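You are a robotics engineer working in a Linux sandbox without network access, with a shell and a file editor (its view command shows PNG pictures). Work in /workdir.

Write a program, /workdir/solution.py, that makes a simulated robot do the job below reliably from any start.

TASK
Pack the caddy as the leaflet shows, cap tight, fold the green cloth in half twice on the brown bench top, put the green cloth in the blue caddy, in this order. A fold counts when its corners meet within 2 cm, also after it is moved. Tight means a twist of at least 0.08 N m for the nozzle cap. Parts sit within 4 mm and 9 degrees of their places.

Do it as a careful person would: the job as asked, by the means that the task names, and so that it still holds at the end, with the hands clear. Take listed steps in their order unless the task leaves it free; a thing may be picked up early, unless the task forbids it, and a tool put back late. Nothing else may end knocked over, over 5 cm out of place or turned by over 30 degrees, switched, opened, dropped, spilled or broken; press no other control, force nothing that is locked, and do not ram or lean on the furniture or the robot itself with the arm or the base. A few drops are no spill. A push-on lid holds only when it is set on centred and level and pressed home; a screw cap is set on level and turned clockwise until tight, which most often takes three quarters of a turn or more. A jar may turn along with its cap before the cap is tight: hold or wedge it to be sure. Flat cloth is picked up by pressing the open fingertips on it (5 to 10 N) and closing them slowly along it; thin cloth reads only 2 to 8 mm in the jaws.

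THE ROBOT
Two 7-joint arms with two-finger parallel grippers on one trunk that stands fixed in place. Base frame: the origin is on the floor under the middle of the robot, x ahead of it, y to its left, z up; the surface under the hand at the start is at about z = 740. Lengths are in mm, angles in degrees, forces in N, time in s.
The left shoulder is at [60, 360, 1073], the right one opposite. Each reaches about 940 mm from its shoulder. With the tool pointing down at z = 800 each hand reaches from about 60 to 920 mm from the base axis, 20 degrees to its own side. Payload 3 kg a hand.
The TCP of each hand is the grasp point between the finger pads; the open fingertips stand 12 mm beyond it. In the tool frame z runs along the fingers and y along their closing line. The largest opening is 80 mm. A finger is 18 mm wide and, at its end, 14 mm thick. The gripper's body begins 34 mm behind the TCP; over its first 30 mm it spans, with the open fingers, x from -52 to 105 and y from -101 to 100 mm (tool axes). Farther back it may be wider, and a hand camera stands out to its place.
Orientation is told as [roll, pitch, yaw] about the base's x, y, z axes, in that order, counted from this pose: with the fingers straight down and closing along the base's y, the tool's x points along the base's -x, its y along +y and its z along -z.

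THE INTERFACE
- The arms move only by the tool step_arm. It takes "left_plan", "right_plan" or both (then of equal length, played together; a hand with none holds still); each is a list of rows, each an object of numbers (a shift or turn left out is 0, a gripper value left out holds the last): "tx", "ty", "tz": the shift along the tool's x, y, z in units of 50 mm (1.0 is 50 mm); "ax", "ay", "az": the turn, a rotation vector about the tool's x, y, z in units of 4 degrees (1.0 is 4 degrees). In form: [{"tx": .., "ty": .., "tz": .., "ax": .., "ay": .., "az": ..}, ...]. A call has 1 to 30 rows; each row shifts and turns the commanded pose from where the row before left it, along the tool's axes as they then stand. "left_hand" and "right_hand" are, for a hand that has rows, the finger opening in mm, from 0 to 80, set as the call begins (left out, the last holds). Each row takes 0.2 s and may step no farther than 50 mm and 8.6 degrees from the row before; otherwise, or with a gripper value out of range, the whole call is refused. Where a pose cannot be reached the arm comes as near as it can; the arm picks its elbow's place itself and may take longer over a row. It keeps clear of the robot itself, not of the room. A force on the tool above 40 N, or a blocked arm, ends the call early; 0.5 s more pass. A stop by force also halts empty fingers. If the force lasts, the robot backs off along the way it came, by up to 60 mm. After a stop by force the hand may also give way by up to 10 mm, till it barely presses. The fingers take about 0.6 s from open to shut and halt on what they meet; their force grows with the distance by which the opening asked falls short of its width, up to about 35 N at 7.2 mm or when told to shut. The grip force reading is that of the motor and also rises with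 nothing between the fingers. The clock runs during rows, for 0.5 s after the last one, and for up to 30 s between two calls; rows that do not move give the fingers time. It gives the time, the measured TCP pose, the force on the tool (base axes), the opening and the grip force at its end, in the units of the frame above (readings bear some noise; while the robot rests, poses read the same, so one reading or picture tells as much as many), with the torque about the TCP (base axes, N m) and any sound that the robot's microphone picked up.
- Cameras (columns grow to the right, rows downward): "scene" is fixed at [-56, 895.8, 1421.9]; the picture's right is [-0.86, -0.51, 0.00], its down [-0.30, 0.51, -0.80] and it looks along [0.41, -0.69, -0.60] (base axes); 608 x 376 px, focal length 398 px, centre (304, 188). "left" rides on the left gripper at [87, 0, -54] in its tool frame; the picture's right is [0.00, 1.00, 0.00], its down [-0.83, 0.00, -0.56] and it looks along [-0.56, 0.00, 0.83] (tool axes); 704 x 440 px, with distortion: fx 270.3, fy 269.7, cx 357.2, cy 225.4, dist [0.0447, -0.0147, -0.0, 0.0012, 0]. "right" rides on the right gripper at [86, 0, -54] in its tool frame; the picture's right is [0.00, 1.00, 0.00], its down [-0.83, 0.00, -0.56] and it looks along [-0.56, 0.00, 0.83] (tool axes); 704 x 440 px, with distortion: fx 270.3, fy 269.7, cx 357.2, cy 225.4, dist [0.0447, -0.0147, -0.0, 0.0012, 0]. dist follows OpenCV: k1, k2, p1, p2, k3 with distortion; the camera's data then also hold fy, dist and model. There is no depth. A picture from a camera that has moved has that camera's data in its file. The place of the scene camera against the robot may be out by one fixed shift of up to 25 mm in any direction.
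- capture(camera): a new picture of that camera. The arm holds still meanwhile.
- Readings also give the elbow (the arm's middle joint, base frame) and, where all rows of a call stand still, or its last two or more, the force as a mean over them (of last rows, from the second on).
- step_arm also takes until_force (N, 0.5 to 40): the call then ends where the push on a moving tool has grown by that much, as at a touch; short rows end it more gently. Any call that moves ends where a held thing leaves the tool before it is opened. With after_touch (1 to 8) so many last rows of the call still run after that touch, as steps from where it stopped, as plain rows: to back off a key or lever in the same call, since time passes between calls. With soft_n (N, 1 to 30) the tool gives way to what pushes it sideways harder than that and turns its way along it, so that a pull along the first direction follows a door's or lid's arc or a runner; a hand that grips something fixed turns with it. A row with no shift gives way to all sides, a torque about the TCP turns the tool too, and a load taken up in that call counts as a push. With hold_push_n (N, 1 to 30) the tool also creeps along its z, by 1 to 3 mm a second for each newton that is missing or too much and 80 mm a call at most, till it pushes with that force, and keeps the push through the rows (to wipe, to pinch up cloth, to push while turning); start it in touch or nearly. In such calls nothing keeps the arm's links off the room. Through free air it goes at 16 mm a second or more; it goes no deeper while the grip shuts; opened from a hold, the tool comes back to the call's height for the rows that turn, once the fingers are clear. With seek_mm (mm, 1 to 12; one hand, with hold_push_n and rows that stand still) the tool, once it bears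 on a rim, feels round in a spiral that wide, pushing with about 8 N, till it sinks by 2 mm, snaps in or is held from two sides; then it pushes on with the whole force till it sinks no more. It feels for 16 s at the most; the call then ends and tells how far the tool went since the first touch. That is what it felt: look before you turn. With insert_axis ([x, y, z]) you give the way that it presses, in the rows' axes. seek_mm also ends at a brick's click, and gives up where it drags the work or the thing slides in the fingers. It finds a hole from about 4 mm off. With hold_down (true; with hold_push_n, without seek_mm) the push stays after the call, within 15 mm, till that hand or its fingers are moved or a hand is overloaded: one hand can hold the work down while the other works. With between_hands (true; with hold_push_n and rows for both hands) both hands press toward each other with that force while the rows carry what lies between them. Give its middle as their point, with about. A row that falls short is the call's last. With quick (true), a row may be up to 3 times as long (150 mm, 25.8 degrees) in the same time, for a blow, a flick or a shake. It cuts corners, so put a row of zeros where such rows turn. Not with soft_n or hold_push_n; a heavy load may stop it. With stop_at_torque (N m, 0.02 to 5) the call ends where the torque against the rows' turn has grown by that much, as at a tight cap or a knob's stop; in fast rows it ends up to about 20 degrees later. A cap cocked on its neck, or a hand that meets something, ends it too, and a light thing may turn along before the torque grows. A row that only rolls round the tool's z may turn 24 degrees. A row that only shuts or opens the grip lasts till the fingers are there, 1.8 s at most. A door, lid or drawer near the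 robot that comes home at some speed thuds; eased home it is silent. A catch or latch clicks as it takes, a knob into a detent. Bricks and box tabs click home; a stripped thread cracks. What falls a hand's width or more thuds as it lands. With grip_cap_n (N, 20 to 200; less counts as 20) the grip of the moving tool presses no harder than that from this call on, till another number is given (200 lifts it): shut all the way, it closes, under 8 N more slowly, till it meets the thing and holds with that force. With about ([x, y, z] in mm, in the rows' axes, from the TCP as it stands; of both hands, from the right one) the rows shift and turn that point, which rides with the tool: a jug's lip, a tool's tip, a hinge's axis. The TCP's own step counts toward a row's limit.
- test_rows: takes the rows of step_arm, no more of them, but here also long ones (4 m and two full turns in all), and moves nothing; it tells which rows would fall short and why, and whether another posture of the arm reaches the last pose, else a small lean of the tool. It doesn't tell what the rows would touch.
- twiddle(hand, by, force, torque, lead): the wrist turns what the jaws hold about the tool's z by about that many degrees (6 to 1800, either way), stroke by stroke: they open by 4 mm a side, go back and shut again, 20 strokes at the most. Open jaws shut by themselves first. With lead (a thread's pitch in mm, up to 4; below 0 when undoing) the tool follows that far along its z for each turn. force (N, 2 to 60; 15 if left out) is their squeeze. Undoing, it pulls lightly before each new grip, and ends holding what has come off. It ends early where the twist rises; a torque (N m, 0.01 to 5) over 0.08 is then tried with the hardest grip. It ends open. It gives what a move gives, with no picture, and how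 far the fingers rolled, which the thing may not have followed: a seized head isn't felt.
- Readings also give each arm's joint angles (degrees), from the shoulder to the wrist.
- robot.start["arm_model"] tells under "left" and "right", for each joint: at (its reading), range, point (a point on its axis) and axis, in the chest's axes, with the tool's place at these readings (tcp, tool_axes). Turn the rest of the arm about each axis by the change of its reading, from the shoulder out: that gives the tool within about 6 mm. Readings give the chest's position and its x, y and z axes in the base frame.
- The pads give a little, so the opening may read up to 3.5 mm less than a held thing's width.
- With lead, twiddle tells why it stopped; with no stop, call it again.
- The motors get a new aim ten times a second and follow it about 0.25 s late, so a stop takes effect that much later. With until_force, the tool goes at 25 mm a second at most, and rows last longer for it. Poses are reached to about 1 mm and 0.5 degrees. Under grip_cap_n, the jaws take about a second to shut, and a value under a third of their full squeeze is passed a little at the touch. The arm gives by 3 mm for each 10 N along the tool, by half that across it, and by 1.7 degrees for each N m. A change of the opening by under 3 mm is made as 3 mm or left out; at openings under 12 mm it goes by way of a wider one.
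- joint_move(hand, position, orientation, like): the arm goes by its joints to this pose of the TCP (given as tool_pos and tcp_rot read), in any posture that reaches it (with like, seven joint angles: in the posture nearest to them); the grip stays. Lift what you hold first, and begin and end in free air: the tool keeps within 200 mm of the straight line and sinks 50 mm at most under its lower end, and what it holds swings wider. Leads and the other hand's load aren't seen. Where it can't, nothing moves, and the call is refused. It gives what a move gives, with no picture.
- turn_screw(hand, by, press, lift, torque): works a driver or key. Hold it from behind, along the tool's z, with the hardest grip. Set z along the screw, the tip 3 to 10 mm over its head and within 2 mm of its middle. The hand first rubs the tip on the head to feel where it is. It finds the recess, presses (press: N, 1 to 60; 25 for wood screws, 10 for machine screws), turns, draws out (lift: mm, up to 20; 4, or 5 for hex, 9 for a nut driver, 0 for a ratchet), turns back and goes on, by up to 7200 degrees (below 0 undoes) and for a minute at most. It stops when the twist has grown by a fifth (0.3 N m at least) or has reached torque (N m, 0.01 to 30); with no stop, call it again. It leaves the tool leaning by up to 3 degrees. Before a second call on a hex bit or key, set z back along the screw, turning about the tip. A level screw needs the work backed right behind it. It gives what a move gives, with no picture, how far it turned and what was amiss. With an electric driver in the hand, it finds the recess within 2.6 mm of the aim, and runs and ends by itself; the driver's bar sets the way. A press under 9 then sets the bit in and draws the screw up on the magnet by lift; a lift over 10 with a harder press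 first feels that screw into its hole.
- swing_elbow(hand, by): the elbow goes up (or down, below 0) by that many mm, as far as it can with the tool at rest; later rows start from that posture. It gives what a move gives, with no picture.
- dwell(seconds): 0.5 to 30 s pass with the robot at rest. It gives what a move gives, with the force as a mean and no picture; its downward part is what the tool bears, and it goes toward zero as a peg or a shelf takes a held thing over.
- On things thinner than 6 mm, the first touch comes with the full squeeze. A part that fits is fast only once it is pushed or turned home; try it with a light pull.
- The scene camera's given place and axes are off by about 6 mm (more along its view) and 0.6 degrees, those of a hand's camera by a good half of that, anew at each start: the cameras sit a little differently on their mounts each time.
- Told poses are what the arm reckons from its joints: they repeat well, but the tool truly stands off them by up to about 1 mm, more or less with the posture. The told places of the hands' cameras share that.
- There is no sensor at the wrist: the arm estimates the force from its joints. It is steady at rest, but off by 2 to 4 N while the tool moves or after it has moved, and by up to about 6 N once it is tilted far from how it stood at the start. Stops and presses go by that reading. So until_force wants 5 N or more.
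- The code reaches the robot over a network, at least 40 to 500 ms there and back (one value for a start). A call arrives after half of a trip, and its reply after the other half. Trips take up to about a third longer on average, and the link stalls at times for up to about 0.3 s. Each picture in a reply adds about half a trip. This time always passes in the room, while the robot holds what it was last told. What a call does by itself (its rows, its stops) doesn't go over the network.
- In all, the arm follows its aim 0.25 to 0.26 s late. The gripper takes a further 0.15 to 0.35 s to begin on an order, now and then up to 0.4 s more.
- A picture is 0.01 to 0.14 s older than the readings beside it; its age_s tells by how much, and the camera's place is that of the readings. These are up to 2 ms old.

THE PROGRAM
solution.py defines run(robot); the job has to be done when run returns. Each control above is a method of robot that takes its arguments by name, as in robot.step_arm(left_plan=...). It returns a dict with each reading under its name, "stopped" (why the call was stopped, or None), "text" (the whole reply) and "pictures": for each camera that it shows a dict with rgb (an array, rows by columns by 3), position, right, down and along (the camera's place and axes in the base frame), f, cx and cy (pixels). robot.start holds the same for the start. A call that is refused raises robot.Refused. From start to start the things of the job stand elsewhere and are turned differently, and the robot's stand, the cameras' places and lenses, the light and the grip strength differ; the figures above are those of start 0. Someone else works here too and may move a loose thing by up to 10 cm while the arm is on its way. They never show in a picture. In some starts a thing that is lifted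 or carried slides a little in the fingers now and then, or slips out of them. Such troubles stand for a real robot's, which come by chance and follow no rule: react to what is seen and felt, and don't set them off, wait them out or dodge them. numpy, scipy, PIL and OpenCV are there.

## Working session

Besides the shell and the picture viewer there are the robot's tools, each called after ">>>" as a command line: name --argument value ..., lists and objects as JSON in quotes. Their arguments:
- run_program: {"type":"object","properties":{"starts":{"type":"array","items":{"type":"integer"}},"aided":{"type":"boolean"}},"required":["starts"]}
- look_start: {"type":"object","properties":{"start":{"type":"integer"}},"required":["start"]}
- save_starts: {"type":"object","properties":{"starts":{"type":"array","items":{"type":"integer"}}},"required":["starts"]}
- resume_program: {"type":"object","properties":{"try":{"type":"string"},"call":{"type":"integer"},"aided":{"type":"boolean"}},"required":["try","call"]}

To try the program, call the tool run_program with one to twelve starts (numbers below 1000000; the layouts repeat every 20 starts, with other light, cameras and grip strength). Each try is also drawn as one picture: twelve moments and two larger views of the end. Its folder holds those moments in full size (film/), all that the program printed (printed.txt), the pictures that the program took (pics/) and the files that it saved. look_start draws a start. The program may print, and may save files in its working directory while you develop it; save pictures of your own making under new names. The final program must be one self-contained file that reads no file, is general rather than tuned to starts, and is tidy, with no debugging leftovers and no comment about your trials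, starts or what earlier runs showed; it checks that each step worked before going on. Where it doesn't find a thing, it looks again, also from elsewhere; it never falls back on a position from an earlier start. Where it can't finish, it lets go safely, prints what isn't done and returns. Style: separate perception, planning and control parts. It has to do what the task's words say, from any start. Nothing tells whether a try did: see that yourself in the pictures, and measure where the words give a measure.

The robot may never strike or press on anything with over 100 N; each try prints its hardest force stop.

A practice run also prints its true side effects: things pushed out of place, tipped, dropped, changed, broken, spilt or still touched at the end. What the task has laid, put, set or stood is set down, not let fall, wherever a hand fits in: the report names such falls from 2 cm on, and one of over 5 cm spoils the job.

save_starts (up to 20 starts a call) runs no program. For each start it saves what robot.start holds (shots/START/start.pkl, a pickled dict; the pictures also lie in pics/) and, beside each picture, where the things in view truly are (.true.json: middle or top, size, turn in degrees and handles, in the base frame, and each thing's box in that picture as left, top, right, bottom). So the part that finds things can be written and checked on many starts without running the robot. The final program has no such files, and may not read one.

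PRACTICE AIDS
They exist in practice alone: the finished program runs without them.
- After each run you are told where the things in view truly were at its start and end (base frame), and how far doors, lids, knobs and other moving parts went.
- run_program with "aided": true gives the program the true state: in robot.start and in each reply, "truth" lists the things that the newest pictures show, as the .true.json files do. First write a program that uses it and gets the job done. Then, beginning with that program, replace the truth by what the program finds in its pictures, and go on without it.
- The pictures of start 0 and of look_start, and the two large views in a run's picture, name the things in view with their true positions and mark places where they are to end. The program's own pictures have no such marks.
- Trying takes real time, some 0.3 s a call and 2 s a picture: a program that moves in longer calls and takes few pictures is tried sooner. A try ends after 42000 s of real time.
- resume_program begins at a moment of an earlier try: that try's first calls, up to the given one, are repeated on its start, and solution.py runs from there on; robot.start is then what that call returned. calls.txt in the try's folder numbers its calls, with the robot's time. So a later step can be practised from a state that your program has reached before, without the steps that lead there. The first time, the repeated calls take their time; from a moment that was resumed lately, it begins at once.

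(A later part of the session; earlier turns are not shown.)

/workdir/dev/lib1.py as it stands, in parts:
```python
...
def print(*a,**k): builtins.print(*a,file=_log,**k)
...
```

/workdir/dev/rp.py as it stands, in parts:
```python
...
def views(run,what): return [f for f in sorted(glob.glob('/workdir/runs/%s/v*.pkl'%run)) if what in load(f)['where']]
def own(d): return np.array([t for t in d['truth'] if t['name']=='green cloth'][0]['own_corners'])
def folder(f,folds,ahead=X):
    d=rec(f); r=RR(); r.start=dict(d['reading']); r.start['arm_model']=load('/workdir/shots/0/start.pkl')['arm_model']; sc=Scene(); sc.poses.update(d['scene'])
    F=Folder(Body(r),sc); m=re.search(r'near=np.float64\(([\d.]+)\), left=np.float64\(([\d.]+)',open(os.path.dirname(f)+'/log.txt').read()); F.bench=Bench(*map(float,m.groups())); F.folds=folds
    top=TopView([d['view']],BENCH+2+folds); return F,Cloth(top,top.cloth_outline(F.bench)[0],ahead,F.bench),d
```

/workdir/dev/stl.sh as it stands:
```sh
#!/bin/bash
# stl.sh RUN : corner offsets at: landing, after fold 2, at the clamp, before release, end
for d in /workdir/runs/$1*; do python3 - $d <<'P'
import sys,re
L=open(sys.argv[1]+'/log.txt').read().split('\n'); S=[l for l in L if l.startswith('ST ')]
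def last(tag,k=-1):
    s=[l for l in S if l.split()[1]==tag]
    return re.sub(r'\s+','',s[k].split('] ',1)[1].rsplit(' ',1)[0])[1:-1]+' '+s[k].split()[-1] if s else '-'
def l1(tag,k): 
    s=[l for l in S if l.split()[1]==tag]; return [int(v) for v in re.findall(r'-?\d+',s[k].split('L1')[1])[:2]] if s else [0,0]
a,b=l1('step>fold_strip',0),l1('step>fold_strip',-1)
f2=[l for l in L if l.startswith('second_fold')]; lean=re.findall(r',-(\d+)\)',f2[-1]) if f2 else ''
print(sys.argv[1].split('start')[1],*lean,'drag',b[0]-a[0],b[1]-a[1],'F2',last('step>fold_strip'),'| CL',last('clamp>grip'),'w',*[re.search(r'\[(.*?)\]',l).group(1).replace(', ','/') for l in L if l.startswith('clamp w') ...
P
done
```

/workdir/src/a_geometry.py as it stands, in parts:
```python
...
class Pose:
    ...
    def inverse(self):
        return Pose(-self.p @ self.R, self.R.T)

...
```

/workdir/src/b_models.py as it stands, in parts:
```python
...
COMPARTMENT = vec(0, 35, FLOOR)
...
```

```bash
cd /workdir; cat src/d_planning.py
```

```text
# ======================================================================================
# Planning
# ======================================================================================

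HANDS = ("right", "left")
WRIST = 207.0
CRUISE = 1050.0
PARKING = {"right": (480, -280, CRUISE), "left": (480, 680, CRUISE)}
BENCH_CLUTTER = 165.0
EASY_POSTURE, EASY_RANGE = vec(0, 20, 0, 110, 0, 75, -45), vec(60, 70, 65, 70, 130, 75, 150)

Route = namedtuple("Route", "cost way joints bones by_rows")


def stacked(ways, length=30, angle=8):
    """Ways of equally many poses, cut into equally many short steps: places, axes, and the poses' steps."""
    p = np.array([[pose.p for pose in way] for way in ways])
    R = np.array([[pose.R for pose in way] for way in ways])
    places, axes, marks = [p[:, 0]], [R[:, 0]], [0]
    for k in range(1, p.shape[1]):
        shift = p[:, k] - p[:, k - 1]
        twist = Rotation.from_matrix(R[:, k - 1].transpose(0, 2, 1) @ R[:, k]).as_rotvec()
        count = int(max(norm(shift, axis=1).max() / length, np.degrees(norm(twist, axis=1).max()) / angle)) + 1
        for share in np.arange(1, count + 1) / count:
            places.append(p[:, k - 1] + shift * share)
            axes.append(R[:, k - 1] @ Rotation.from_rotvec(twist * share).as_matrix())
        marks.append(len(places) - 1)
    return np.array(places), np.array(axes), marks


class Arm:
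    """An arm's kinematics, for many postures at a time."""

    def __init__(self, start, hand):
        model = start["arm_model"][hand]
        chest = Pose(start["chest position"], np.array(start["chest axes"]).T)
        self.at = np.array(model["at"])
        self.low, self.high = np.array(model["range"]).T
        self.points, self.axes = chest @ model["point"], unit(np.array(model["axis"])) @ chest.R.T
        self.tool = chest @ Pose(model["tcp"], np.array(model["tool_axes"]).T)
        self.shoulder = self.points[1]
        self.cross = np.array([np.cross(np.eye(3), axis) for axis in self.axes])

    def chain(self, joints):
        """The tool's places and axes, and the joints' points and axes."""
        angle = np.radians(joints - self.at).T[..., None, None]
        turns = np.eye(3) + np.sin(angle) * self.cross[:, None] + (1 - np.cos(angle)) * (self.cross @ self.cross)[:, None]
        R, shift, points, axes = np.broadcast_to(np.eye(3), turns[0].shape), 0, [], []
        for point, axis, one in zip(self.points, self.axes, turns):
            points.append(R @ point + shift)
            axes.append(R @ axis)
            R = R @ one
            shift = points[-1] - R @ point
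        return R @ self.tool.p + shift, R @ self.tool.R, np.stack(points, 1), np.stack(axes, 1)

    def correction(self, joints, p, R, free, damping=1e-4):
        """The least change of the free joints toward the poses, and how far off they are."""
        place, frame, points, axes = self.chain(joints)
        twist = np.cross(frame, R, axis=1).sum(2) / 2
        past = np.einsum("nij,nij->n", frame, R) < 1
        twist[past] = unit(twist[past] + 1e-6)
        error = np.hstack([(p - place) / 500, twist])
        slopes = np.concatenate([np.cross(axes, place[:, None] - points) / 500, axes], 2) * free[..., None]
        pull = np.linalg.solve(slopes.transpose(0, 2, 1) @ slopes + damping * np.eye(6), error[..., None])
        return np.degrees((slopes @ pull)[..., 0]), np.abs(error).max(1)

    def postures(self, p, R):
        """Various postures that reach each of the poses, and the pose that each belongs to."""
        seeds = np.array([(-0.7 * swing, 25, swing, 125, roll, 50, 0)
                          for swing in (0, -20, 20, -40, 40, -65, 65) for roll in (0, 110, -110)], float)
        owner = np.repeat(np.arange(len(p)), len(seeds))
        p, R, joints = p[owner], R[owner], np.tile(seeds, (len(p), 1))
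        joints[:, 0] += heading((p - WRIST * R[..., 2] - self.shoulder).T)
        joints[:, 6] = wrap(heading(np.einsum("nij,ni->jn", self.chain(joints)[1], R[..., 0])) + 45) - 45
        free = np.tile(np.arange(7) != 2, (len(p), 1))
        for _ in range(16):
            change, error = self.correction(joints, p, R, free, 5e-4)
            change *= 30 / np.maximum(np.abs(change).max(1, keepdims=True), 30)
            joints = np.clip(joints + change, self.low, self.high)
        good = error < 2e-3
        keep = np.unique(np.c_[owner, (joints / 8).round()][good], axis=0, return_index=True)[1]
        return joints[good][keep], owner[good][keep]

    def bones(self, joints):
        """Points along the arm's middle line, from its foot to the hand."""
        place, frame, points, _ = self.chain(joints)
        knots = [points[:, 0] - UP * 300, points[:, 0], points[:, 3], points[:, 4]]
        line = [a + (b - a) * share for a, b in zip(knots, knots[1:]) for share in (0, 0.25, 0.5, 0.75)]
        return np.stack(line + [points[:, 4], place - frame[..., 2] * WRIST, place - frame[..., 2] * 140], 1)

    def follow(self, joints, places, axes):
        """How the joints go when rows lead the tool through the poses, and how awkward that is."""
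        path, stuck, lost = [], 0, False
        for p, R in zip(places, axes):
            free = np.ones(joints.shape, bool)
            for k in range(4):
                if k < 3 or not free.all():
                    change, error = self.correction(joints, p, R, free)
                    free &= (joints + change > self.low) & (joints + change < self.high)
                    joints = np.clip(joints + change, self.low, self.high)
            camera = p + R @ vec(100, 0, -68) - self.shoulder
            lost = lost | (error > 6e-3) | (norm(camera[:, :2], axis=1) < 116)
            stuck = stuck + ~free.all(1)
            path.append(joints)
        path = np.array(path)
        margin = np.minimum(np.minimum(path - self.low, self.high - path).min((0, 2)), 25)
        speed = np.abs(np.diff(path, axis=0, prepend=path[:1])).max((0, 2))
        elbow = self.chain(path[::3].reshape(-1, 7))[2][:, 3, 2].reshape(-1, len(joints)).min(0)
        twisted = np.maximum(np.abs(path - EASY_POSTURE) - EASY_RANGE, 0).sum(2).max(0)
        cost = (twisted / 4 + 2 * stuck + 2 * np.maximum(12 - margin, 0) + 0.2 * (25 - margin) + 0.7 * np.maximum(speed - 15, 0)
                + np.maximum(1200 - elbow, 0) / 15 + np.maximum(50 - path[..., 3].min(0), 0) / 2)
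        return path, np.where(lost, np.inf, cost)

    def routes(self, ways, now, tool, by_rows_only=False):
        """For each way, the postures to go it in, best first; entered by rows from the present one, or by joints."""
        places, axes, marks = stacked(ways)
        lead = stacked([[tool, way[0]] for way in ways])
        path, entry = self.follow(np.tile(now, (len(ways), 1)), *lead[:2])
        either_way = [np.trace(tool.R.T @ way[0].R) < -0.97 for way in ways]
        joints, owner, entry = path[-1], np.arange(len(ways)), np.where(either_way, np.inf, entry / 4)
        if not by_rows_only:
            others, owners = self.postures(places[0], axes[0])
            joints, owner = np.vstack([joints, others]), np.concatenate([owner, owners])
            entry = np.concatenate([entry, 2 + np.abs(others[:, 2]) / 30 + np.abs(others - now).max(1) / 100])
        path, cost = self.follow(joints, places[:, owner], axes[:, owner])
        cost, found = cost + entry, [[] for _ in ways]
        for k in np.argsort(cost)[:np.isfinite(cost).sum()]:
            if len(found[owner[k]]) < 8:
                bones = self.bones(path[marks, k])
                found[owner[k]].append(Route(cost[k], ways[owner[k]], joints[k], bones, k < len(ways)))
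        return found

    def strain(self, pose):
        """A quick guess at how awkward a pose is for the arm."""
        reach = pose.back(WRIST).p - self.shoulder
        return max(380 - norm(reach), norm(reach) - 720, 0) / 10


class Obstacles:
    """Points on everything that the hand and arm must keep off."""

    def __init__(self, clouds, caddy):
        self.points, self.into_caddy = np.vstack(clouds), caddy.inverse()
        self.tree = cKDTree(self.points)

    def gap(self, shape, pose, floor=True):
        """The room between a shape and the obstacles, counted up to 20 mm; a level top may be all but touched."""
        gap, into = 20.0, pose.inverse()
        for solid in shape.solids:
            corners = pose @ solid.corners
            low, high = corners.min(0) - gap, corners.max(0) + gap
            near = self.points[self.points[:, 2] > low[2] + (gap - 0.7) * (solid.colour == "pad")]
            gap = solid.distance(into @ near[((near > low) & (near < high)).all(1)]).min(initial=gap)
            if floor:
                x, y, z = (self.into_caddy @ corners).T
                height = (z - FLOOR * ((np.abs(x) < 125) & (np.abs(y) < 142))).min()
                gap = min(gap, height + 7 if height > 0.3 else -1)
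            if gap < 0:
                break
        return gap

    def least_gap(self, shape, poses):
        """The least room over the poses, leaving the bench aside."""
        gap = 20.0
        for pose in poses:
            if gap >= 0 and self.tree.query(pose @ shape.points, distance_upper_bound=40)[0].min() < 40:
                gap = min(gap, self.gap(shape, pose, floor=False))
        return gap

    def arm_gap(self, bones):
        points = bones[:, 8:14].reshape(-1, 3)
        return min(self.tree.query(points)[0].min(), points[:, 2].min() - BENCH) - 65


def crowding(gap):
    return np.inf if gap < 2 else max(11 - gap, 0) ** 2 / 8


Stance = namedtuple("Stance", "cost frame tool opening")
Transfer = namedtuple("Transfer", "cost grasp pick place route")

STAND_OFF = 70
DEAD_END = 120


def by_cost(options):
    return sorted(options, key=lambda option: option.cost)


def hub(pose):
    """Free air from which to begin a way."""
    wrist = pose.back(WRIST).p
    return pose.at_height(CRUISE) + X * (np.clip(wrist[0], 450, 580) - wrist[0])


def aloft(tool, load=None):
    """The tool raised till it, and the points of its load, clear all that stands on the bench."""
    points = hand_shape(80).corners if load is None else np.vstack([hand_shape(80).corners, load])
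    return tool + UP * max(BENCH + BENCH_CLUTTER - (tool @ points)[:, 2].min(), 0)


def way_in(tool):
    return [aloft(tool.back(STAND_OFF)), tool.back(STAND_OFF), tool]


def way_out(tool):
    return [tool.back(45), aloft(tool.back(45)), hub(tool.back(45))]


def load_of(part, grasp):
    return grasp.pose.inverse() @ part.shape.corners


def makeshift_grasps(part, rest):
    """Any grasps, from above, in which the pads meet the resting part on opposite sides."""
    points, found = rest @ part.shape.points, []
    top = points[:, 2].max()
    heights = {max(top - depth, BENCH + 13.5) for depth in (15, 8, -3, -6)}
    for yaw, tilt, side, z in itertools.product(range(0, 360, 10), (0, 15, -15, 30, -30), (0, 4, -4), heights):
        tool = Pose(rest @ part.heart, tool_axes(yaw, tilt)).at_height(z) @ Pose(X * side)
        x, y, depth = (tool.inverse() @ points).T
        pad, core = (np.abs(x) < 9) & (depth < 12), (np.abs(x) < 7) & (depth < 10.5)
        if core.sum() < 10 or np.ptp(y[pad]) > min(np.ptp(y[core]) + 1.2, 66):
            continue
        low, high = y[core].min(), y[core].max()
        first, second = (np.c_[x, depth][core & (np.abs(y - end) < 0.8)] for end in (low, high))
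        if norm(first[:, None] - second, axis=2).min() < 0.35 * (high - low):
            cost = 3 + abs(side) / 2 + max(z + 15 - top, 0) / 4
            found.append(Grasp(rest.inverse() @ tool @ Pose(Y * (low + high) / 2), high - low, cost, True))
    return found


class PartPlanner:
    """Finds how one arm can take a part from one place to another."""

    def __init__(self, arm, joints, tool, obstacles, part, failed=()):
        self.arm, self.joints, self.tool, self.obstacles, self.part = arm, joints, tool, obstacles, part
        self.failed = failed

    def stance(self, frame, grasp, slacks):
        """The hand at a grasp of the part in this frame, opened by the best of the slacks; None without room."""
        tool = frame @ grasp.pose
        if abs(tool.R[2, 1]) > (0.4 if grasp.makeshift else 0.1) or tool.R[2, 2] > 0.1 or self.arm.strain(tool) > 20:
            return None
        best, lean = None, np.degrees(np.arccos(min(-tool.R[2, 2], 1)))
        shunned = sum(len(tool.steps_to(pose, 25, 25)) == 1 for pose in self.failed)
        for k, slack in enumerate(slacks):
            opening, gap = round(grasp.width + slack), 20
            for pose in (tool, tool.back(22), tool.back(45), tool + UP * 28):
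                gap = min(gap, self.obstacles.gap(hand_shape(opening), pose)) if gap >= 2 else gap
            cost = self.arm.strain(tool) + lean / 12 + crowding(gap) + 3 * k + 12 * shunned
            if cost < (best.cost if best else np.inf):
                best = Stance(cost, frame, tool, opening)
            if gap > 7:
                break
        return best

    def stances(self, frame, twins, grasps, slacks):
        """By grasp, the stances in which the hand has room."""
        found = {grasp: [stance for twin in twins if (stance := self.stance(frame @ twin, grasp, slacks))]
                 for grasp in grasps}
        return {grasp: stances for grasp, stances in found.items() if stances}

    def picks(self, rest, grasps=None):
        return self.stances(rest, self.part.twins, self.part.grasps if grasps is None else grasps, (18, 8))

    def places(self, goal, grasps=None):
        return self.stances(goal, self.part.twins, self.part.grasps if grasps is None else grasps, (9,))

    def makeshift_picks(self, rest):
        picks = self.stances(rest, [Pose()], makeshift_grasps(self.part, rest), (14, 7))
        return dict(sorted(picks.items(), key=lambda item: item[0].cost + item[1][0].cost)[:12])

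    @staticmethod
    def pairs(picks, places):
        found = []
        for grasp in places:
            for pick, place in itertools.product(picks.get(grasp, ()), places[grasp]):
                swing = norm(rotation_vector(pick.tool.R.T @ place.tool.R))
                found.append(Transfer(grasp.cost + pick.cost + place.cost + swing / 60, grasp, pick, place, None))
        return by_cost(found)

    def way(self, transfer):
        pick, place, load = transfer.pick.tool, transfer.place.tool, load_of(self.part, transfer.grasp)
        before = way_in(pick)
        return [hub(before[0])] + before + [aloft(pick, load), aloft(place, load), place] + way_out(place)

    def routed(self, transfers, batch=40, batches=5):
        """Those of the transfers that the arm can do, best first."""
        found = []
        for first in range(0, min(len(transfers), batch * batches), batch):
            some = transfers[first:first + batch]
            for transfer, routes in zip(some, self.arm.routes([self.way(t) for t in some], self.joints, self.tool)):
                route = next((route for route in routes if self.obstacles.arm_gap(route.bones) > 0), None)
                if route:
                    found.append(transfer._replace(cost=transfer.cost + route.cost, route=route))
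            if found and min(transfer.cost for transfer in found) < some[-1].cost + 10:
                break
        return by_cost(found)

    def rests_at(self, spot):
        """The ways in which the part can lie at a spot with room all round."""
        stops = [Pose(spot, turn(UP, yaw)) @ rest for rest in self.part.rests for yaw in self.part.yaws(rest, 30)]
        return [stop for stop in stops if self.obstacles.gap(self.part.shape, stop + UP * 4) > 7]

    def direct(self, rest, goal):
        picks = self.picks(rest)
        return self.routed(self.pairs(picks, self.places(goal, picks)))

    def aside(self, rest, spots, goal):
        """Transfers to a free spot from where the part is best taken anew for its goal; their costs count both."""
        picks, places = self.picks(rest), self.places(goal)
        cramped = min((stance.cost for stances in picks.values() for stance in stances), default=np.inf) > 7
        makeshifts = self.makeshift_picks(rest) if cramped else {}
        options, found = [], []
        for spot in spots:
            for stop in self.rests_at(spot):
                firsts = self.pairs(picks, self.places(stop, picks))[:4]
                twin = max(self.part.twins, key=lambda twin: (stop @ twin).R[2] @ rest.R[2])
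                if (stop @ twin).R[2] @ rest.R[2] > 0.7:
                    firsts += self.pairs(makeshifts, self.stances(stop, [twin], makeshifts, (9,)))[:2]
                if firsts:
                    onward = self.pairs(self.picks(stop, places), places)
                    options.append((by_cost(firsts)[0].cost + (onward[0].cost if onward else DEAD_END), firsts, onward))
            if sum(guess < 35 for guess, _, _ in options) > 8:
                break
        for guess, firsts, onward in sorted(options, key=lambda option: option[0])[:30]:
            if len(found) > 3 and found[0].cost < guess + 8:
                break
            firsts = self.routed(firsts)
            onward = self.routed(onward, batches=1) if firsts else []
            extra = onward[0].cost if onward else DEAD_END
            found = by_cost(found + [first._replace(cost=first.cost + extra) for first in firsts])
        return found


def viewpoint(arm, eye, yaw, target):
    """The tool pose that puts the hand's camera as near to the eye as is comfortable, with the target in sight."""
    eye = np.array(eye, float)
    for _ in range(4):
        slant = np.degrees(np.arctan2((target - eye) @ direction(yaw), eye[2] - target[2]))
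        tool = Pose(eye, tool_axes(yaw, np.clip(slant - 25, -34, 25))) @ Pose(-CAMERA)
        reach = flat(tool.back(WRIST).p - arm.shoulder)
        shift = unit(reach) * (np.clip(norm(reach), 350, 660) - norm(reach))
        eye += shift
    return tool + shift
```

```bash
cd /workdir; grep -nE "^(stowing|!!|== REC|clamp)|clamp|play" runs/050_start620/log.txt | grep -v "^[0-9]*:ST" | sed -E 's/np.float64//g; s/ +/ /g' | cut -c1-330 | sed -n 14,40p; for s in 624 627 632 625; do grep "^find_cloth" runs/050_start$s/log.txt | tail -1 | cut -c1-250; done
```

```text
104: #83 pic v020 step>stow>clamp_overhang>shove>confirm>look
122: #94 pic v022 step>stow>clamp_overhang>shove>confirm>look
139: #104 pic v024 step>stow>clamp_overhang>shove>confirm>look
155: #115 step_ t261(1333) play r [215.7, 263.9, 843.9] [70.2, -0.1, -3.9] F[-1.2, -0.2, 1.0] w78.3 q[58, 32, 15, 122, 164, 42, -90] l [223.6, 519.7, 842.2] [-70.3, 0.1, 8.5] F[-2.4, 0.3, 3.7] w77.9 q[-14, 30, -50, 146, 42, 95, -98] 
157: #116 pic v026 step>stow>clamp_overhang>clamp>confirm>look
158: #117 step_ t263(1340) play r [215.9, 267.7, 748.9] [70.2, -0.1, -3.9] F[-0.4, 2.3, 0.0] w78.3 q[60, 46, 13, 116, 163, 49, -94] l [223.3, 515.9, 746.8] [-70.2, 0.2, 8.6] F[-1.2, 1.1, 3.6] w77.9 q[-22, 47, -37, 139, 52, 91, -106] 
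160: #118 step_ t265(1346) play r [214.9, 314.0, 748.8] [70.1, -0.1, -3.9] F[0.2, 0.3, -0.9] w78.3 q[60, 51, 15, 105, 164, 43, -95] l [222.5, 454.0, 746.3] [-70.1, 0.2, 8.6] F[-0.1, 2.6, 3.1] w77.9 q[-17, 44, -35, 148, 58, 86, -108] ["right hand out of reach, approached as far as the arm can: row 4 (row 4: the arm would meet the
162:!! clamp OutOfReach a pose was out of reach
163:== RECOVER
183: #132 pic v028 step>stow>clamp_overhang>shove>confirm>look
201: #143 pic v030 step>stow>clamp_overhang>shove>confirm>look
219: #154 pic v032 step>stow>clamp_overhang>shove>confirm>look
232:== RECOVER
242:== RECOVER
find_cloth size [210.2 167. ] full 1.00 centre [ 465.3 -108.6] head -171.5 err [[-2, 2]] own [[379, -44, 755], [367, -48, 750], [354, -53, 748], [355, -48, 747]] SPREAD 27.5 [[-1, -5, 1], [12, 0, 3], [24, 4, 8]] [0.7s]
find_cloth size [210.9 179. ] full 1.00 centre [ 465. -147.] head -179.4 err [[1, 23]] own [[389, -85, 752], [376, -89, 751], [374, -78, 749], [359, -81, 747]] SPREAD 30.7 [[15, 3, 2], [17, -8, 4], [30, -4, 5]] [0.5s]
find_cloth size [206.8 173.6] full 0.96 centre [469.6 -61.9] head -175.2 err [[-4, 3]] own [[381, 3, 755], [373, 7, 751], [369, 4, 749], [364, 2, 747]] SPREAD 18.8 [[5, 2, 2], [9, 5, 4], [17, 1, 8]] [0.5s]
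find_cloth size [204.8 161.5] full 0.99 centre [ 513.8 -116.7] head -178.2 err [[1, 6]] own [[431, -44, 754], [418, -44, 750], [419, -46, 749], [410, -48, 747]] SPREAD 22.5 [[9, 2, 2], [8, 4, 3], [21, 4, 7]] [0.7s]
```

```bash
cd /workdir; cat /tmp/m.py; python3 /tmp/m.py 050 624 627 632 625 630 634
```

```text
exec(open('/workdir/dev/ld.py').read())
ims=[]
for s in sys.argv[2:]:
    fs=[f for f in sorted(glob.glob('runs/%s_start%s/v*.pkl'%(sys.argv[1],s))) if 'find_cloth' in load(f)['where']]
    d=rec(fs[-1]); v=d['view']; c=v.pixels(d['scene']['caddy']@COMPARTMENT).astype(int); im=np.uint8(v.rgb[...,::-1].clip(0,255))
    x,y=np.clip(c[0]-130,0,444),np.clip(c[1]-120,0,200); im=cv2.resize(im[y:y+240,x:x+260],None,fx=1.6,fy=1.6,interpolation=cv2.INTER_CUBIC); cv2.putText(im,s,(5,20),0,.7,(0,0,255),2); ims.append(im)
sheet(ims,4)
```

View /workdir/dev/v.png

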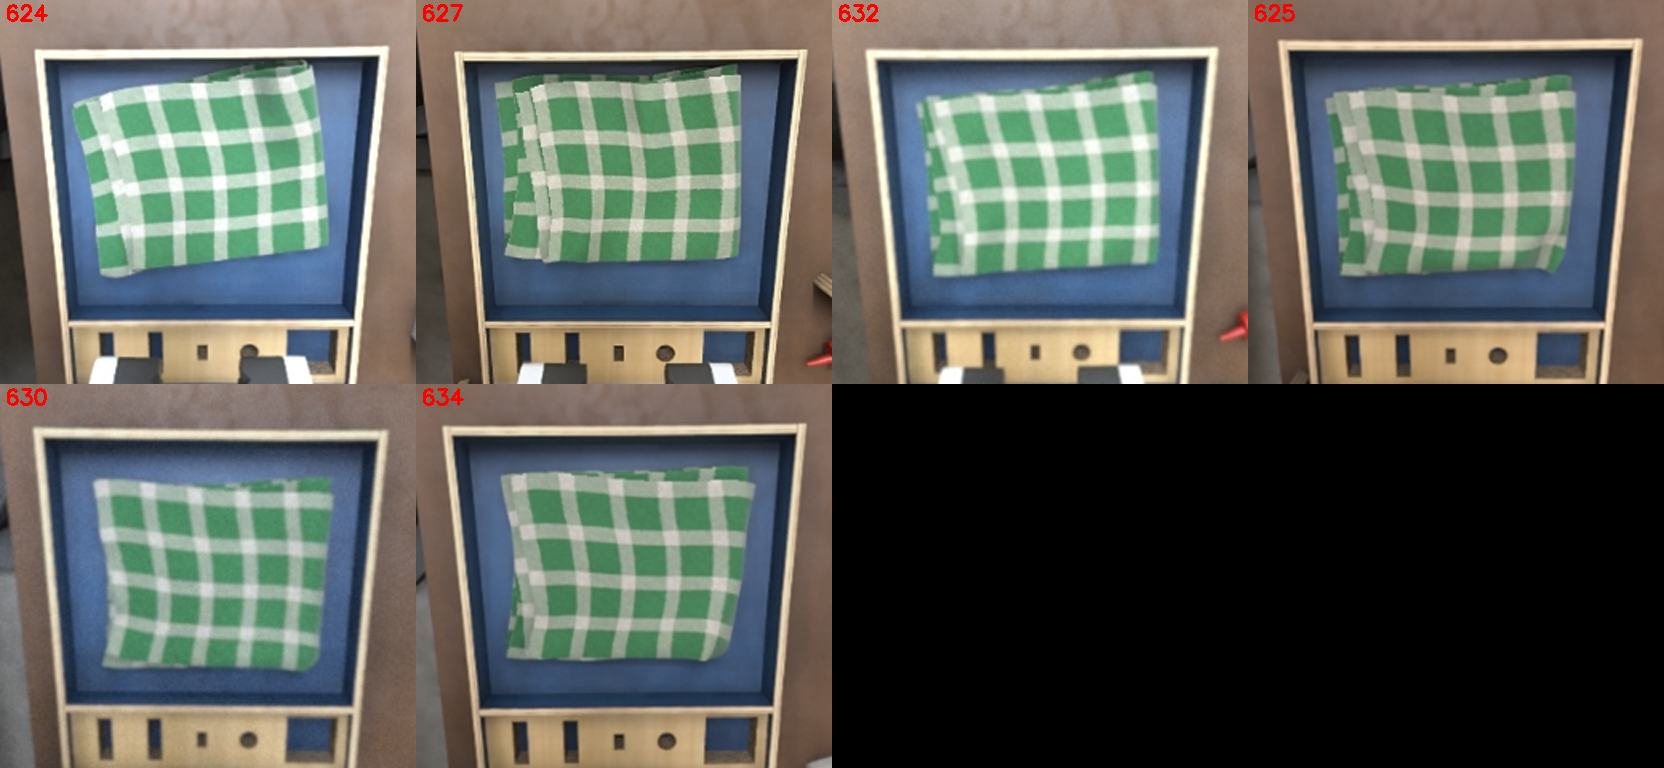

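```bash
cd /workdir; sed -n 160p runs/050_start620/log.txt; sed -n 161,168p runs/050_start620/log.txt | cut -c1-400; grep -n "COMPARTMENT =" -A3 src/b_models.py; grep -n "def hand_shape" -B22 -A22 src/b_models.py; cat > /tmp/s.py <<'E'
exec(open('/workdir/dev/rp.py').read())
for s in (624,627,632,625,630,621,623,626,629,634,635):
    f=views('050_start%d'%s,'find_cloth')[-1]
    F,c,d=folder(f,2,-X)
    pl=F.scene.poses['caddy'].inverse()@list(c.corners.values())-COMPARTMENT
    print(s,c.size,c.fullness,pl[:,:2].round().tolist(),F.scene.poses['caddy'].p, (F.scene.poses['caddy'].inverse()@own(d)-COMPARTMENT)[:,:2].round().tolist())
E
OMP_NUM_THREADS=1 python3 /tmp/s.py
```

```text
   #118 step_ t265(1346) play  r [214.9, 314.0, 748.8] [70.1, -0.1, -3.9] F[0.2, 0.3, -0.9] w78.3 q[60, 51, 15, 105, 164, 43, -95] l [222.5, 454.0, 746.3] [-70.1, 0.2, 8.6] F[-0.1, 2.6, 3.1] w77.9 q[-17, 44, -35, 148, 58, 86, -108] ["right hand out of reach, approached as far as the arm can: row 4 (row 4: the arm would meet the robot's body; short by 16.0 mm and 0.0 degrees)"]
ST clamp>play L1 [231, 467, 730] [[-4, 4, -2], [-20, -4, -5], [-14, 3, -16]] 21.5
!! clamp OutOfReach a pose was out of reach
== RECOVER
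   #119 step_ t266(1357) grip  r [215.1, 313.9, 748.8] [70.1, -0.1, -3.9] F[0.1, 0.2, -0.5] w60.3 q[60, 51, 15, 105, 164, 43, -95] l [222.5, 454.1, 746.3] [-70.1, 0.2, 8.6] F[-0.4, 2.9, 3.0] w59.8 q[-17, 44, -35, 148, 58, 86, -108] 
ST recover>grip L1 [234, 467, 728] [[-3, 4, -2], [-22, -4, -3], [-17, 0, -7]] 22.6
   #120 step_ t267(1364) withdraw  r [215.1, 313.9, 748.8] [70.1, -0.1, -3.9] F[0.1, 0.2, -0.5] w60.3 q[60, 51, 15, 105, 164, 43, -95] ["right hand out of reach, approached as far as the arm can: row 1 (row 1: the arm would meet the robot's body; short by 30.0 mm and 0.0 degrees)"]
ST recover>withdraw L1 [234, 467, 728] [[-3, 4, -2], [-22, -4, -3], [-17, 0, -7]] 22.6
   #121 step_ t270(1385) withdraw  l [223.7, 454.0, 988.9] [-69.9, 0.2, 8.7] F[-0.3, 1.5, 2.2] w59.8 q[-16, -29, -54, 163, 20, 92, -54] 
225:COMPARTMENT = vec(0, 35, FLOOR)
226-CAP_SEAT, CAP_LOOSE = 96.0, 6.0
227-
228-RACK_FLOOR, RACK_TOP = 5.0, 23.0
119-
120-@functools.lru_cache(None)
121-def finger_shape(opening):
122-    half = opening / 2
123-    tips = [box((-9, 9), (side * half, side * (half + 14)), (-10, 12), "pad") for side in (1, -1)]
124-    knuckles = [Solid([(x, side * (half + y), z) for x in (-10.5, 10.5)
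125-                       for y, z in ((2, -10), (16, -10), (27, -25), (27, -36), (2, -36))]) for side in (1, -1)]
126-    return Shape(tips + knuckles, spacing=40)
127-
128-
129-class FingerMarks:
130-    """The crisp edges of the wide open fingertips, which the hand's camera always has in sight."""
131-
132-    LINES = (((9, 42, 9.6), (9, 53, 9.6)), ((9, 49.2, -5), (9, 49.2, 7)), ((9, 54, -5), (9, 54, 8)),
133-             ((-8, 41.5, -5.7), (-8, 47, -5.7)), ((-7, 48.2, -5.7), (8, 48.2, -5.7)))
134-
135-    def visible_edges(self, eye):
136-        return joined([edge_samples(*np.multiply(line, (1, side, 1)), X, X, 1.5)
137-                       for line in self.LINES for side in (1, -1)])
138-
139-
140-@functools.lru_cache(None)
141:def hand_shape(opening):
142-    """The gripper in its tool frame."""
143-    return Shape(finger_shape(opening).solids + HAND_BODY, spacing=40)
144-
145-
146-Grasp = namedtuple("Grasp", "pose width cost makeshift", defaults=[False])
147-
148-
149-def holds(height, closing, width, cost, short=0, tilts=range(-90, 91, 10)):
150-    """Grasps across a part's axis at this height, with the closing line at this heading."""
151-    return [Grasp(Pose(UP * height, tool_axes(closing - 90, tilt)).back(short), width, cost) for tilt in tilts]
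152-
153-
154-class Part:
155-    """A thing to pack. Its frame stands at the middle of its foot, as it is to sit in the caddy.
156-
157-    twins: turns that leave it looking the same. rests: turns in which it can be set on a level top;
158-    tipped: those in which it may come to lie besides.
159-    """
160-
161-    def __init__(self, name, solids, twins, rests, grasps, tipped=()):
162-        self.name, self.shape, self.twins = name, Shape(solids, spacing=3), twins
163-        self.height = self.shape.corners[:, 2].max()
624 [210.21 167.05] 0.9958529717078759 [[85.0, 120.0], [110.0, -52.0], [-118.0, 79.0], [-101.0, -81.0]] [ 470.98 -160.4   739.8 ] [[-92.0, 81.0], [-104.0, 77.0], [-117.0, 72.0], [-116.0, 77.0]]
627 [210.93 179.04] 1.0003667309614617 [[96.0, 118.0], [104.0, -62.0], [-110.0, 117.0], [-112.0, -61.0]] [ 470.38 -209.8   739.87] [[-81.0, 90.0], [-94.0, 86.0], [-96.0, 97.0], [-111.0, 94.0]]
632 [206.79 173.59] 0.9646717347498502 [[95.0, 119.0], [108.0, -67.0], [-105.0, 82.0], [-102.0, -79.0]] [ 470.8  -110.37  740.55] [[-90.0, 78.0], [-98.0, 82.0], [-102.0, 79.0], [-107.0, 77.0]]
625 [204.76 161.52] 0.9946320034857195 [[97.0, 96.0], [97.0, -68.0], [-108.0, 83.0], [-107.0, -76.0]] [ 519.37 -160.22  739.91] [[-88.0, 81.0], [-101.0, 81.0], [-100.0, 79.0], [-109.0, 77.0]]
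630 [198.51 168.14] 0.9608543553182437 [[104.0, 85.0], [101.0, -86.0], [-95.0, 81.0], [-97.0, -84.0]] [ 569.53 -209.37  739.82] [[-96.0, 79.0], [-95.0, 82.0], [-92.0, 75.0], [-91.0, 73.0]]
621 [200.  166.5] 0.9726095732124452 [[102.0, 80.0], [100.0, -87.0], [-100.0, 81.0], [-98.0, -85.0]] [ 570.13 -107.85  739.38] [[-89.0, 78.0], [-104.0, 76.0], [-90.0, 72.0], [-88.0, 70.0]]
623 [200.09 166.22] 0.9787093205701419 [[106.0, 86.0], [93.0, -81.0], [-90.0, 90.0], [-110.0, -74.0]] [ 519.64 -108.9   739.91] [[-81.0, 88.0], [-96.0, 84.0], [-95.0, 82.0], [-96.0, 79.0]]
626 [200.77 166.66] 0.970856642844373 [[108.0, 82.0], [98.0, -86.0], [-96.0, 90.0], [-99.0, -75.0]] [520.56 -60.23 739.38] [[-91.0, 90.0], [-97.0, 90.0], [-86.0, 84.0], [-84.0, 83.0]]
629 [204.58 163.74] 0.9858273893085894 [[101.0, 86.0], [95.0, -81.0], [-100.0, 85.0], [-113.0, -74.0]] [ 519.72 -210.72  739.36] [[-85.0, 83.0], [-96.0, 83.0], [-98.0, 80.0], [-100.0, 78.0]]
634 [202.99 162.96] 0.9752091137534492 [[107.0, 90.0], [94.0, -76.0], [-98.0, 86.0], [-107.0, -74.0]] [ 619.67 -159.23  739.55] [[-90.0, 81.0], [-99.0, 82.0], [-97.0, 81.0], [-93.0, 82.0]]
635 [198.92 166.33] 0.9645368966670199 [[101.0, 82.0], [101.0, -88.0], [-100.0, 78.0], [-97.0, -85.0]] [569.83 -59.63 739.73] [[-97.0, 77.0], [-100.0, 78.0], [-92.0, 72.0], [-92.0, 71.0]]
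```

```bash
cd /workdir; for s in 621 623 624 625 626 627 629 630 632 634 635; do echo -n "$s "; grep "^stowing" runs/050_start$s/log.txt | tail -1 | sed -E 's/ +/ /g'; done; dev/stl.sh 050; grep -E "^ST (stow>play|clamp>grip|stow>grip)|stow>play| play " runs/050_start627/log.txt | tail -12 | cut -c1-300
```

```text
621 623 624 625 626 627 629 630 632 634 635 620 drag 16 0 F2 [6,-4,1],[18,5,13],[23,-5,1] 23.6 | CL - w 2.6/2.6 | END - sh 8
621 drag 8 -1 F2 [7,-2,1],[14,-1,6],[23,-5,6] 24.3 | CL [-8,2,1],[-16,3,5],[-24,8,4] 25.6 w 2.7/2.4 3.9/3.9 | END [-2,2,1],[-1,8,6],[-16,6,6] 18.1 sh 4
623 drag 14 -6 F2 [4,-4,2],[6,-6,3],[-5,-4,5] 11.4 | CL [-5,4,3],[-7,6,5],[1,7,5] 10.5 w 2.5/2.5 4.2/4.2 | END [1,3,2],[0,5,4],[15,9,6] 18.5 sh 2
624 drag 14 4 F2 [6,-1,2],[-9,2,8],[3,-2,3] 16.4 | CL [-6,3,3],[6,1,3],[-3,4,4] 12.2 w 2.7/2.7 3.8/4.4 | END [-1,-5,1],[24,4,8],[12,0,3] 27.5 sh 4
625 drag 10 4 F2 [6,-1,2],[12,-3,3],[4,2,5] 12.7 | CL [-6,1,2],[-11,3,4],[-4,0,3] 12.1 w 2.7/2.7 4.7/4.3 | END [9,2,2],[8,4,3],[21,4,7] 22.5 sh 2
626 drag 5 1 F2 [7,-1,1],[20,-8,1],[16,-2,5] 21.6 | CL [-8,0,0],[-23,6,3],[-19,2,4] 24.0 w 2.9/2.6 4.5/4.2 | END [-2,1,2],[-13,7,3],[-7,7,5] 15.1 sh 3
627 drag 11 2 F2 [5,-1,2],[12,11,3],[2,11,9] 16.6 | CL [-5,1,1],[-13,-11,-1],[-4,-9,-1] 17.1 w 2.8/2.8 3.8/4.2 | END [15,3,2],[17,-8,4],[30,-4,5] 30.7 sh 3
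629 drag 11 -6 F2 [7,-2,2],[9,-3,3],[5,2,5] 9.9 | CL [-7,1,1],[-9,2,3],[-4,-1,3] 9.7 w 2.8/2.5 4.3/4.3 | END [2,2,1],[4,5,3],[15,5,7] 17.3 sh 2
630 drag 12 0 F2 [6,-2,1],[14,-8,3],[16,0,3] 16.4 | CL [-6,3,1],[-14,10,5],[-17,5,5] 18.4 w 2.7/2.7 4.2/4.2 | END [-1,2,2],[-4,9,3],[-5,6,5] 10.3 sh 2
632 drag 21 9 F2 [6,1,2],[-3,-1,11],[5,-3,3] 12.9 | CL [-7,0,1],[1,3,4],[-6,5,4] 9.1 w 2.7/2.5 4.0/4.2 | END [5,2,2],[17,1,8],[9,5,4] 18.8 sh 3
634 drag 6 0 F2 [11,2,0],[12,9,8],[17,4,4] 17.9 | CL [-11,-2,0],[-14,-9,0],[-18,-4,1] 18.5 w 2.9/2.6 4.2/4.2 | END [-4,-1,1],[3,-1,7],[-6,0,4] 9.5 sh 3
635 drag 10 1 F2 [6,-1,1],[17,-9,2],[12,-3,4] 19.3 | CL [-7,1,1],[-18,9,5],[-17,4,5] 20.7 w 2.7/2.7 4.2/4.2 | END [0,1,2],[-8,7,3],[-5,6,5] 11.0 sh 3
   #94 step_ t214(1106) play  r [272.8, 187.8, 844.6] [70.1, 0.2, -7.6] F[0.7, 1.7, 5.9] w78.0 q[48, 26, 17, 133, 158, 47, -89] l [277.0, 451.1, 845.8] [-69.9, -0.1, 9.2] F[-3.2, 1.9, -1.8] w78.4 q[-1, 23, -50, 154, 53, 90, -92] 
   #96 step_ t216(1114) play  r [272.4, 192.0, 749.4] [70.0, 0.2, -7.6] F[1.2, 2.5, 2.9] w78.0 q[49, 42, 14, 126, 158, 55, -94] l [277.1, 447.9, 749.6] [-70.0, 0.0, 9.1] F[-2.5, 1.9, -0.9] w78.4 q[-8, 44, -37, 145, 64, 91, -104] 
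   #97 step_ t217(1118) play  r [272.6, 253.2, 749.0] [69.8, 0.3, -7.6] F[1.7, 1.1, 5.8] w78.0 q[52, 47, 15, 115, 160, 48, -94] l [277.2, 386.3, 749.8] [-69.9, 0.0, 9.2] F[-1.5, 2.3, -0.4] w78.4 q[-3, 41, -33, 152, 72, 87, -105] 
ST clamp>grip L1 [278, 398, 753] [[-5, 1, 1], [-13, -11, -1], [-4, -9, -1]] 17.1
   #99 step_ t226(1241) play  r [482.4, 76.4, 998.2] [-1.2, 36.9, -75.9] F[0.6, 8.1, 2.6] w3.1 q[35, 11, 5, 121, 50, 44, 79] l [486.0, 199.0, 999.4] [-0.3, 44.9, 90.0] F[-0.9, -5.4, -1.4] w4.2 q[30, -10, -21, 146, 56, 52, 59] 
   #100 step_ t230(1286) play  r [563.4, -219.7, 1004.2] [0.0, 24.0, -90.0] F[-0.7, 9.0, 2.2] w3.1 q[19, -1, -9, 132, 32, 49, 79] l [565.1, -98.3, 1004.4] [-0.2, 45.1, 90.0] F[-1.3, -6.3, -2.1] w4.2 q[46, 19, -9, 110, 68, 40, 78] 
ST stow>play L1 [564, -88, 1012] [[1, -1, 3], [2, -15, 3], [2, -9, -4]] 15.4
   #101 step_ t235(1335) play  r [408.3, -220.5, 784.8] [0.0, 24.2, -89.9] F[0.0, 8.7, 3.1] w3.1 q[22, 14, 0, 153, 82, 23, 33] l [411.0, -98.4, 783.9] [-0.3, 45.1, 90.0] F[-1.0, -6.2, -0.3] w4.2 q[48, 32, 2, 123, 114, 28, 32] 
ST stow>play L1 [410, -88, 791] [[1, -1, 4], [1, -15, 3], [2, -9, -3]] 15.3
ST stow>grip L1 [405, -84, 781] [[2, 3, 1], [8, -8, 2], [3, -1, -10]] 14.8
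   #103 step_ t241(1381) play  r [407.9, -222.6, 918.5] [-0.2, 23.4, -90.3] F[1.1, 0.3, 0.9] w18.2 q[20, -14, -2, 162, 43, 33, 71] l [411.4, -94.8, 917.8] [0.3, 44.8, 90.1] F[-1.1, 2.2, -0.7] w18.2 q[46, 13, 5, 131, 93, 26, 56] 
ST stow>play L1 [359, -81, 747] [[15, 3, 2], [17, -8, 4], [30, -4, 5]] 30.7
```

```bash
cd /workdir; for s in 621 623 624 625 626 627 629 630 632 634 635; do echo -n "$s "; grep -E " play " runs/050_start$s/log.txt | tail -2 | head -1 | sed -E 's/ +/ /g; s/ q\[[-0-9, ]*\]//g' | cut -c28-300;  grep -E "^ST stow>(play|grip)" runs/050_start$s/log.txt | tail -4 | cut -c4-100 | sed 's/^/      /'; done
```

```text
621  r [509.1, -123.8, 783.3] [0.4, 18.5, -89.8] F[-0.1, 11.8, 2.7] w4.2 l [509.8, -12.4, 782.8] [-0.3, 51.0, 89.9] F[3.7, -10.3, 2.1] w3.9 
      stow>play L1 [662, 0, 999] [[0, 2, 7], [2, -3, 16], [-1, 0, 23]] 23.0
      stow>play L1 [509, 0, 779] [[0, 2, 7], [2, -3, 16], [-1, -1, 23]] 23.0
      stow>grip L1 [504, -8, 778] [[1, 1, 6], [6, 8, 11], [8, 4, 21]] 22.8
      stow>play L1 [482, -3, 747] [[-2, 2, 1], [-1, 8, 6], [-16, 6, 6]] 18.1
623 r [460.4, -118.2, 784.2] [-0.1, 24.4, -89.3] F[1.7, 13.6, 1.0] w4.2 l [457.8, -10.6, 780.5] [0.0, 50.6, 90.0] F[-2.2, -9.5, -0.3] w4.2 
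      stow>play L1 [612, -8, 1011] [[1, 2, 5], [1, 3, 8], [2, 9, 2]] 9.4
      stow>play L1 [457, -8, 791] [[0, 2, 5], [1, 4, 8], [2, 10, 2]] 10.4
      stow>grip L1 [452, -1, 781] [[1, 3, 4], [4, 7, 6], [5, 13, -5]] 14.8
      stow>play L1 [423, 5, 747] [[1, 3, 2], [0, 5, 4], [15, 9, 6]] 18.5
624  r [406.7, -173.4, 782.4] [-0.3, 23.9, -90.1] F[-0.9, 4.4, -1.5] w2.5 l [408.8, -60.0, 787.4] [-0.2, 50.7, 89.6] F[0.1, -5.9, -0.3] w4.4 
      stow>play L1 [561, -55, 1023] [[1, 2, 3], [2, 7, -6], [2, 5, 3]] 10.3
      stow>play L1 [407, -57, 802] [[1, 3, 3], [3, 7, -6], [2, 5, 3]] 10.0
      stow>grip L1 [405, -61, 796] [[3, -2, 6], [6, 9, -7], [5, 3, 0]] 17.3
      stow>play L1 [355, -48, 747] [[-1, -5, 1], [24, 4, 8], [12, 0, 3]] 27.5
625 r [458.8, -170.6, 784.3] [-0.1, 24.3, -89.9] F[-2.5, 9.1, 2.6] w4.3 l [457.5, -59.6, 780.6] [0.4, 50.3, 90.0] F[2.3, -8.7, 2.0] w4.3 
      stow>play L1 [611, -50, 1007] [[1, 1, 4], [1, 2, 10], [2, 2, 2]] 10.2
      stow>play L1 [456, -49, 788] [[1, 1, 3], [1, 2, 9], [2, 2, 1]] 9.3
      stow>grip L1 [450, -49, 782] [[2, 2, 2], [4, 4, 6], [5, 2, -2]] 8.3
      stow>play L1 [410, -48, 747] [[9, 2, 2], [8, 4, 3], [21, 4, 7]] 22.5
626  r [461.1, -72.4, 783.9] [0.5, 24.3, -89.8] F[-1.8, 9.5, 2.3] w4.2 l [458.6, 42.1, 780.6] [0.0, 50.3, 89.8] F[0.4, -9.1, 1.3] w4.5 
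      stow>play L1 [612, 54, 994] [[0, 0, 8], [0, 1, 23], [2, -2, 20]] 23.0
      stow>play L1 [457, 56, 774] [[1, 0, 8], [1, 2, 23], [3, -2, 21]] 23.1
      stow>grip L1 [452, 55, 771] [[1, 0, 6], [1, 5, 21], [7, 6, 18]] 21.6
      stow>play L1 [437, 58, 747] [[-2, 1, 2], [-13, 7, 3], [-7, 7, 5]] 15.1
627  r [408.3, -220.5, 784.8] [0.0, 24.2, -89.9] F[0.0, 8.7, 3.1] w3.1 l [411.0, -98.4, 783.9] [-0.3, 45.1, 90.0] F[-1.0, -6.2, -0.3] w4.2 
      stow>play L1 [564, -88, 1012] [[1, -1, 3], [2, -15, 3], [2, -9, -4]] 15.4
      stow>play L1 [410, -88, 791] [[1, -1, 4], [1, -15, 3], [2, -9, -3]] 15.3
      stow>grip L1 [405, -84, 781] [[2, 3, 1], [8, -8, 2], [3, -1, -10]] 14.8
      stow>play L1 [359, -81, 747] [[15, 3, 2], [17, -8, 4], [30, -4, 5]] 30.7
629 r [460.4, -220.4, 782.8] [0.4, 24.5, -89.7] F[0.8, 10.6, 2.6] w4.3 l [458.7, -109.6, 780.2] [0.3, 50.7, 90.0] F[4.2, -10.9, 2.4] w4.3 
      stow>play L1 [611, -102, 1010] [[1, -1, 4], [2, -1, 7], [3, -1, 1]] 7.3
      stow>play L1 [457, -101, 790] [[1, -1, 4], [2, 0, 6], [3, -1, 1]] 6.3
      stow>grip L1 [452, -100, 781] [[2, 2, 2], [4, 5, 4], [5, 4, -1]] 7.5
      stow>play L1 [420, -97, 747] [[2, 2, 1], [4, 5, 3], [15, 5, 7]] 17.3
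630 r [510.8, -224.9, 781.6] [0.2, 18.5, -89.3] F[1.6, 11.9, 1.4] w4.2 l [508.3, -114.7, 785.2] [-0.2, 50.9, 89.9] F[3.4, -10.9, 3.6] w4.2 
      stow>play L1 [661, -103, 1004] [[0, 2, 7], [1, 6, 15], [2, -3, 16]] 16.4
      stow>play L1 [507, -104, 785] [[1, 2, 6], [2, 6, 15], [2, -3, 16]] 16.4
      stow>grip L1 [502, -107, 778] [[2, 1, 6], [2, 8, 14], [14, 0, 21]] 25.2
      stow>play L1 [478, -102, 747] [[-1, 2, 2], [-4, 9, 3], [-5, 6, 5]] 10.3
632  r [412.5, -116.4, 782.7] [-0.1, 24.7, -89.6] F[-2.3, 8.9, 2.8] w4.0 l [408.7, -13.1, 786.5] [0.2, 50.6, 89.9] F[2.9, -8.4, 2.2] w4.2 
      stow>play L1 [561, 0, 1013] [[1, 1, 3], [3, 7, -2], [2, 5, 5]] 8.1
      stow>play L1 [407, -1, 793] [[0, 1, 3], [3, 7, -2], [1, 5, 5]] 8.4
      stow>grip L1 [401, -3, 786] [[1, 2, 3], [7, 1, 2], [4, 6, 3]] 7.8
      stow>play L1 [364, 2, 747] [[5, 2, 2], [17, 1, 8], [9, 5, 4]] 18.8
634  r [561.1, -167.1, 782.8] [0.0, 24.6, -89.5] F[1.7, 7.5, 1.9] w4.2 l [560.3, -59.0, 784.7] [-0.4, 50.3, 89.6] F[0.6, -5.4, -0.5] w4.5 
      stow>play L1 [712, -44, 1007] [[1, -7, 8], [2, -14, 7], [1, -12, 12]] 17.0
      stow>play L1 [559, -44, 788] [[1, -6, 7], [2, -14, 6], [1, -11, 12]] 16.3
      stow>grip L1 [555, -46, 781] [[2, -5, 9], [10, -7, 12], [5, -6, 15]] 17.1
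      stow>play L1 [526, -42, 747] [[-4, -1, 1], [3, -1, 7], [-6, 0, 4]] 9.5
635 r [509.7, -74.5, 782.3] [0.2, 18.8, -89.6] F[3.5, 10.9, 1.3] w4.4 l [510.3, 38.1, 783.4] [-0.3, 50.5, 89.8] F[1.3, -10.8, 0.0] w4.2 
      stow>play L1 [663, 47, 1002] [[0, 0, 5], [0, 3, 17], [2, -4, 15]] 17.3
      stow>play L1 [509, 48, 782] [[0, 1, 6], [0, 3, 18], [2, -3, 15]] 18.2
      stow>grip L1 [504, 40, 780] [[2, 0, 5], [4, 7, 16], [10, 8, 15]] 19.7
      stow>play L1 [478, 46, 747] [[0, 1, 2], [-8, 7, 3], [-5, 6, 5]] 11.0
```

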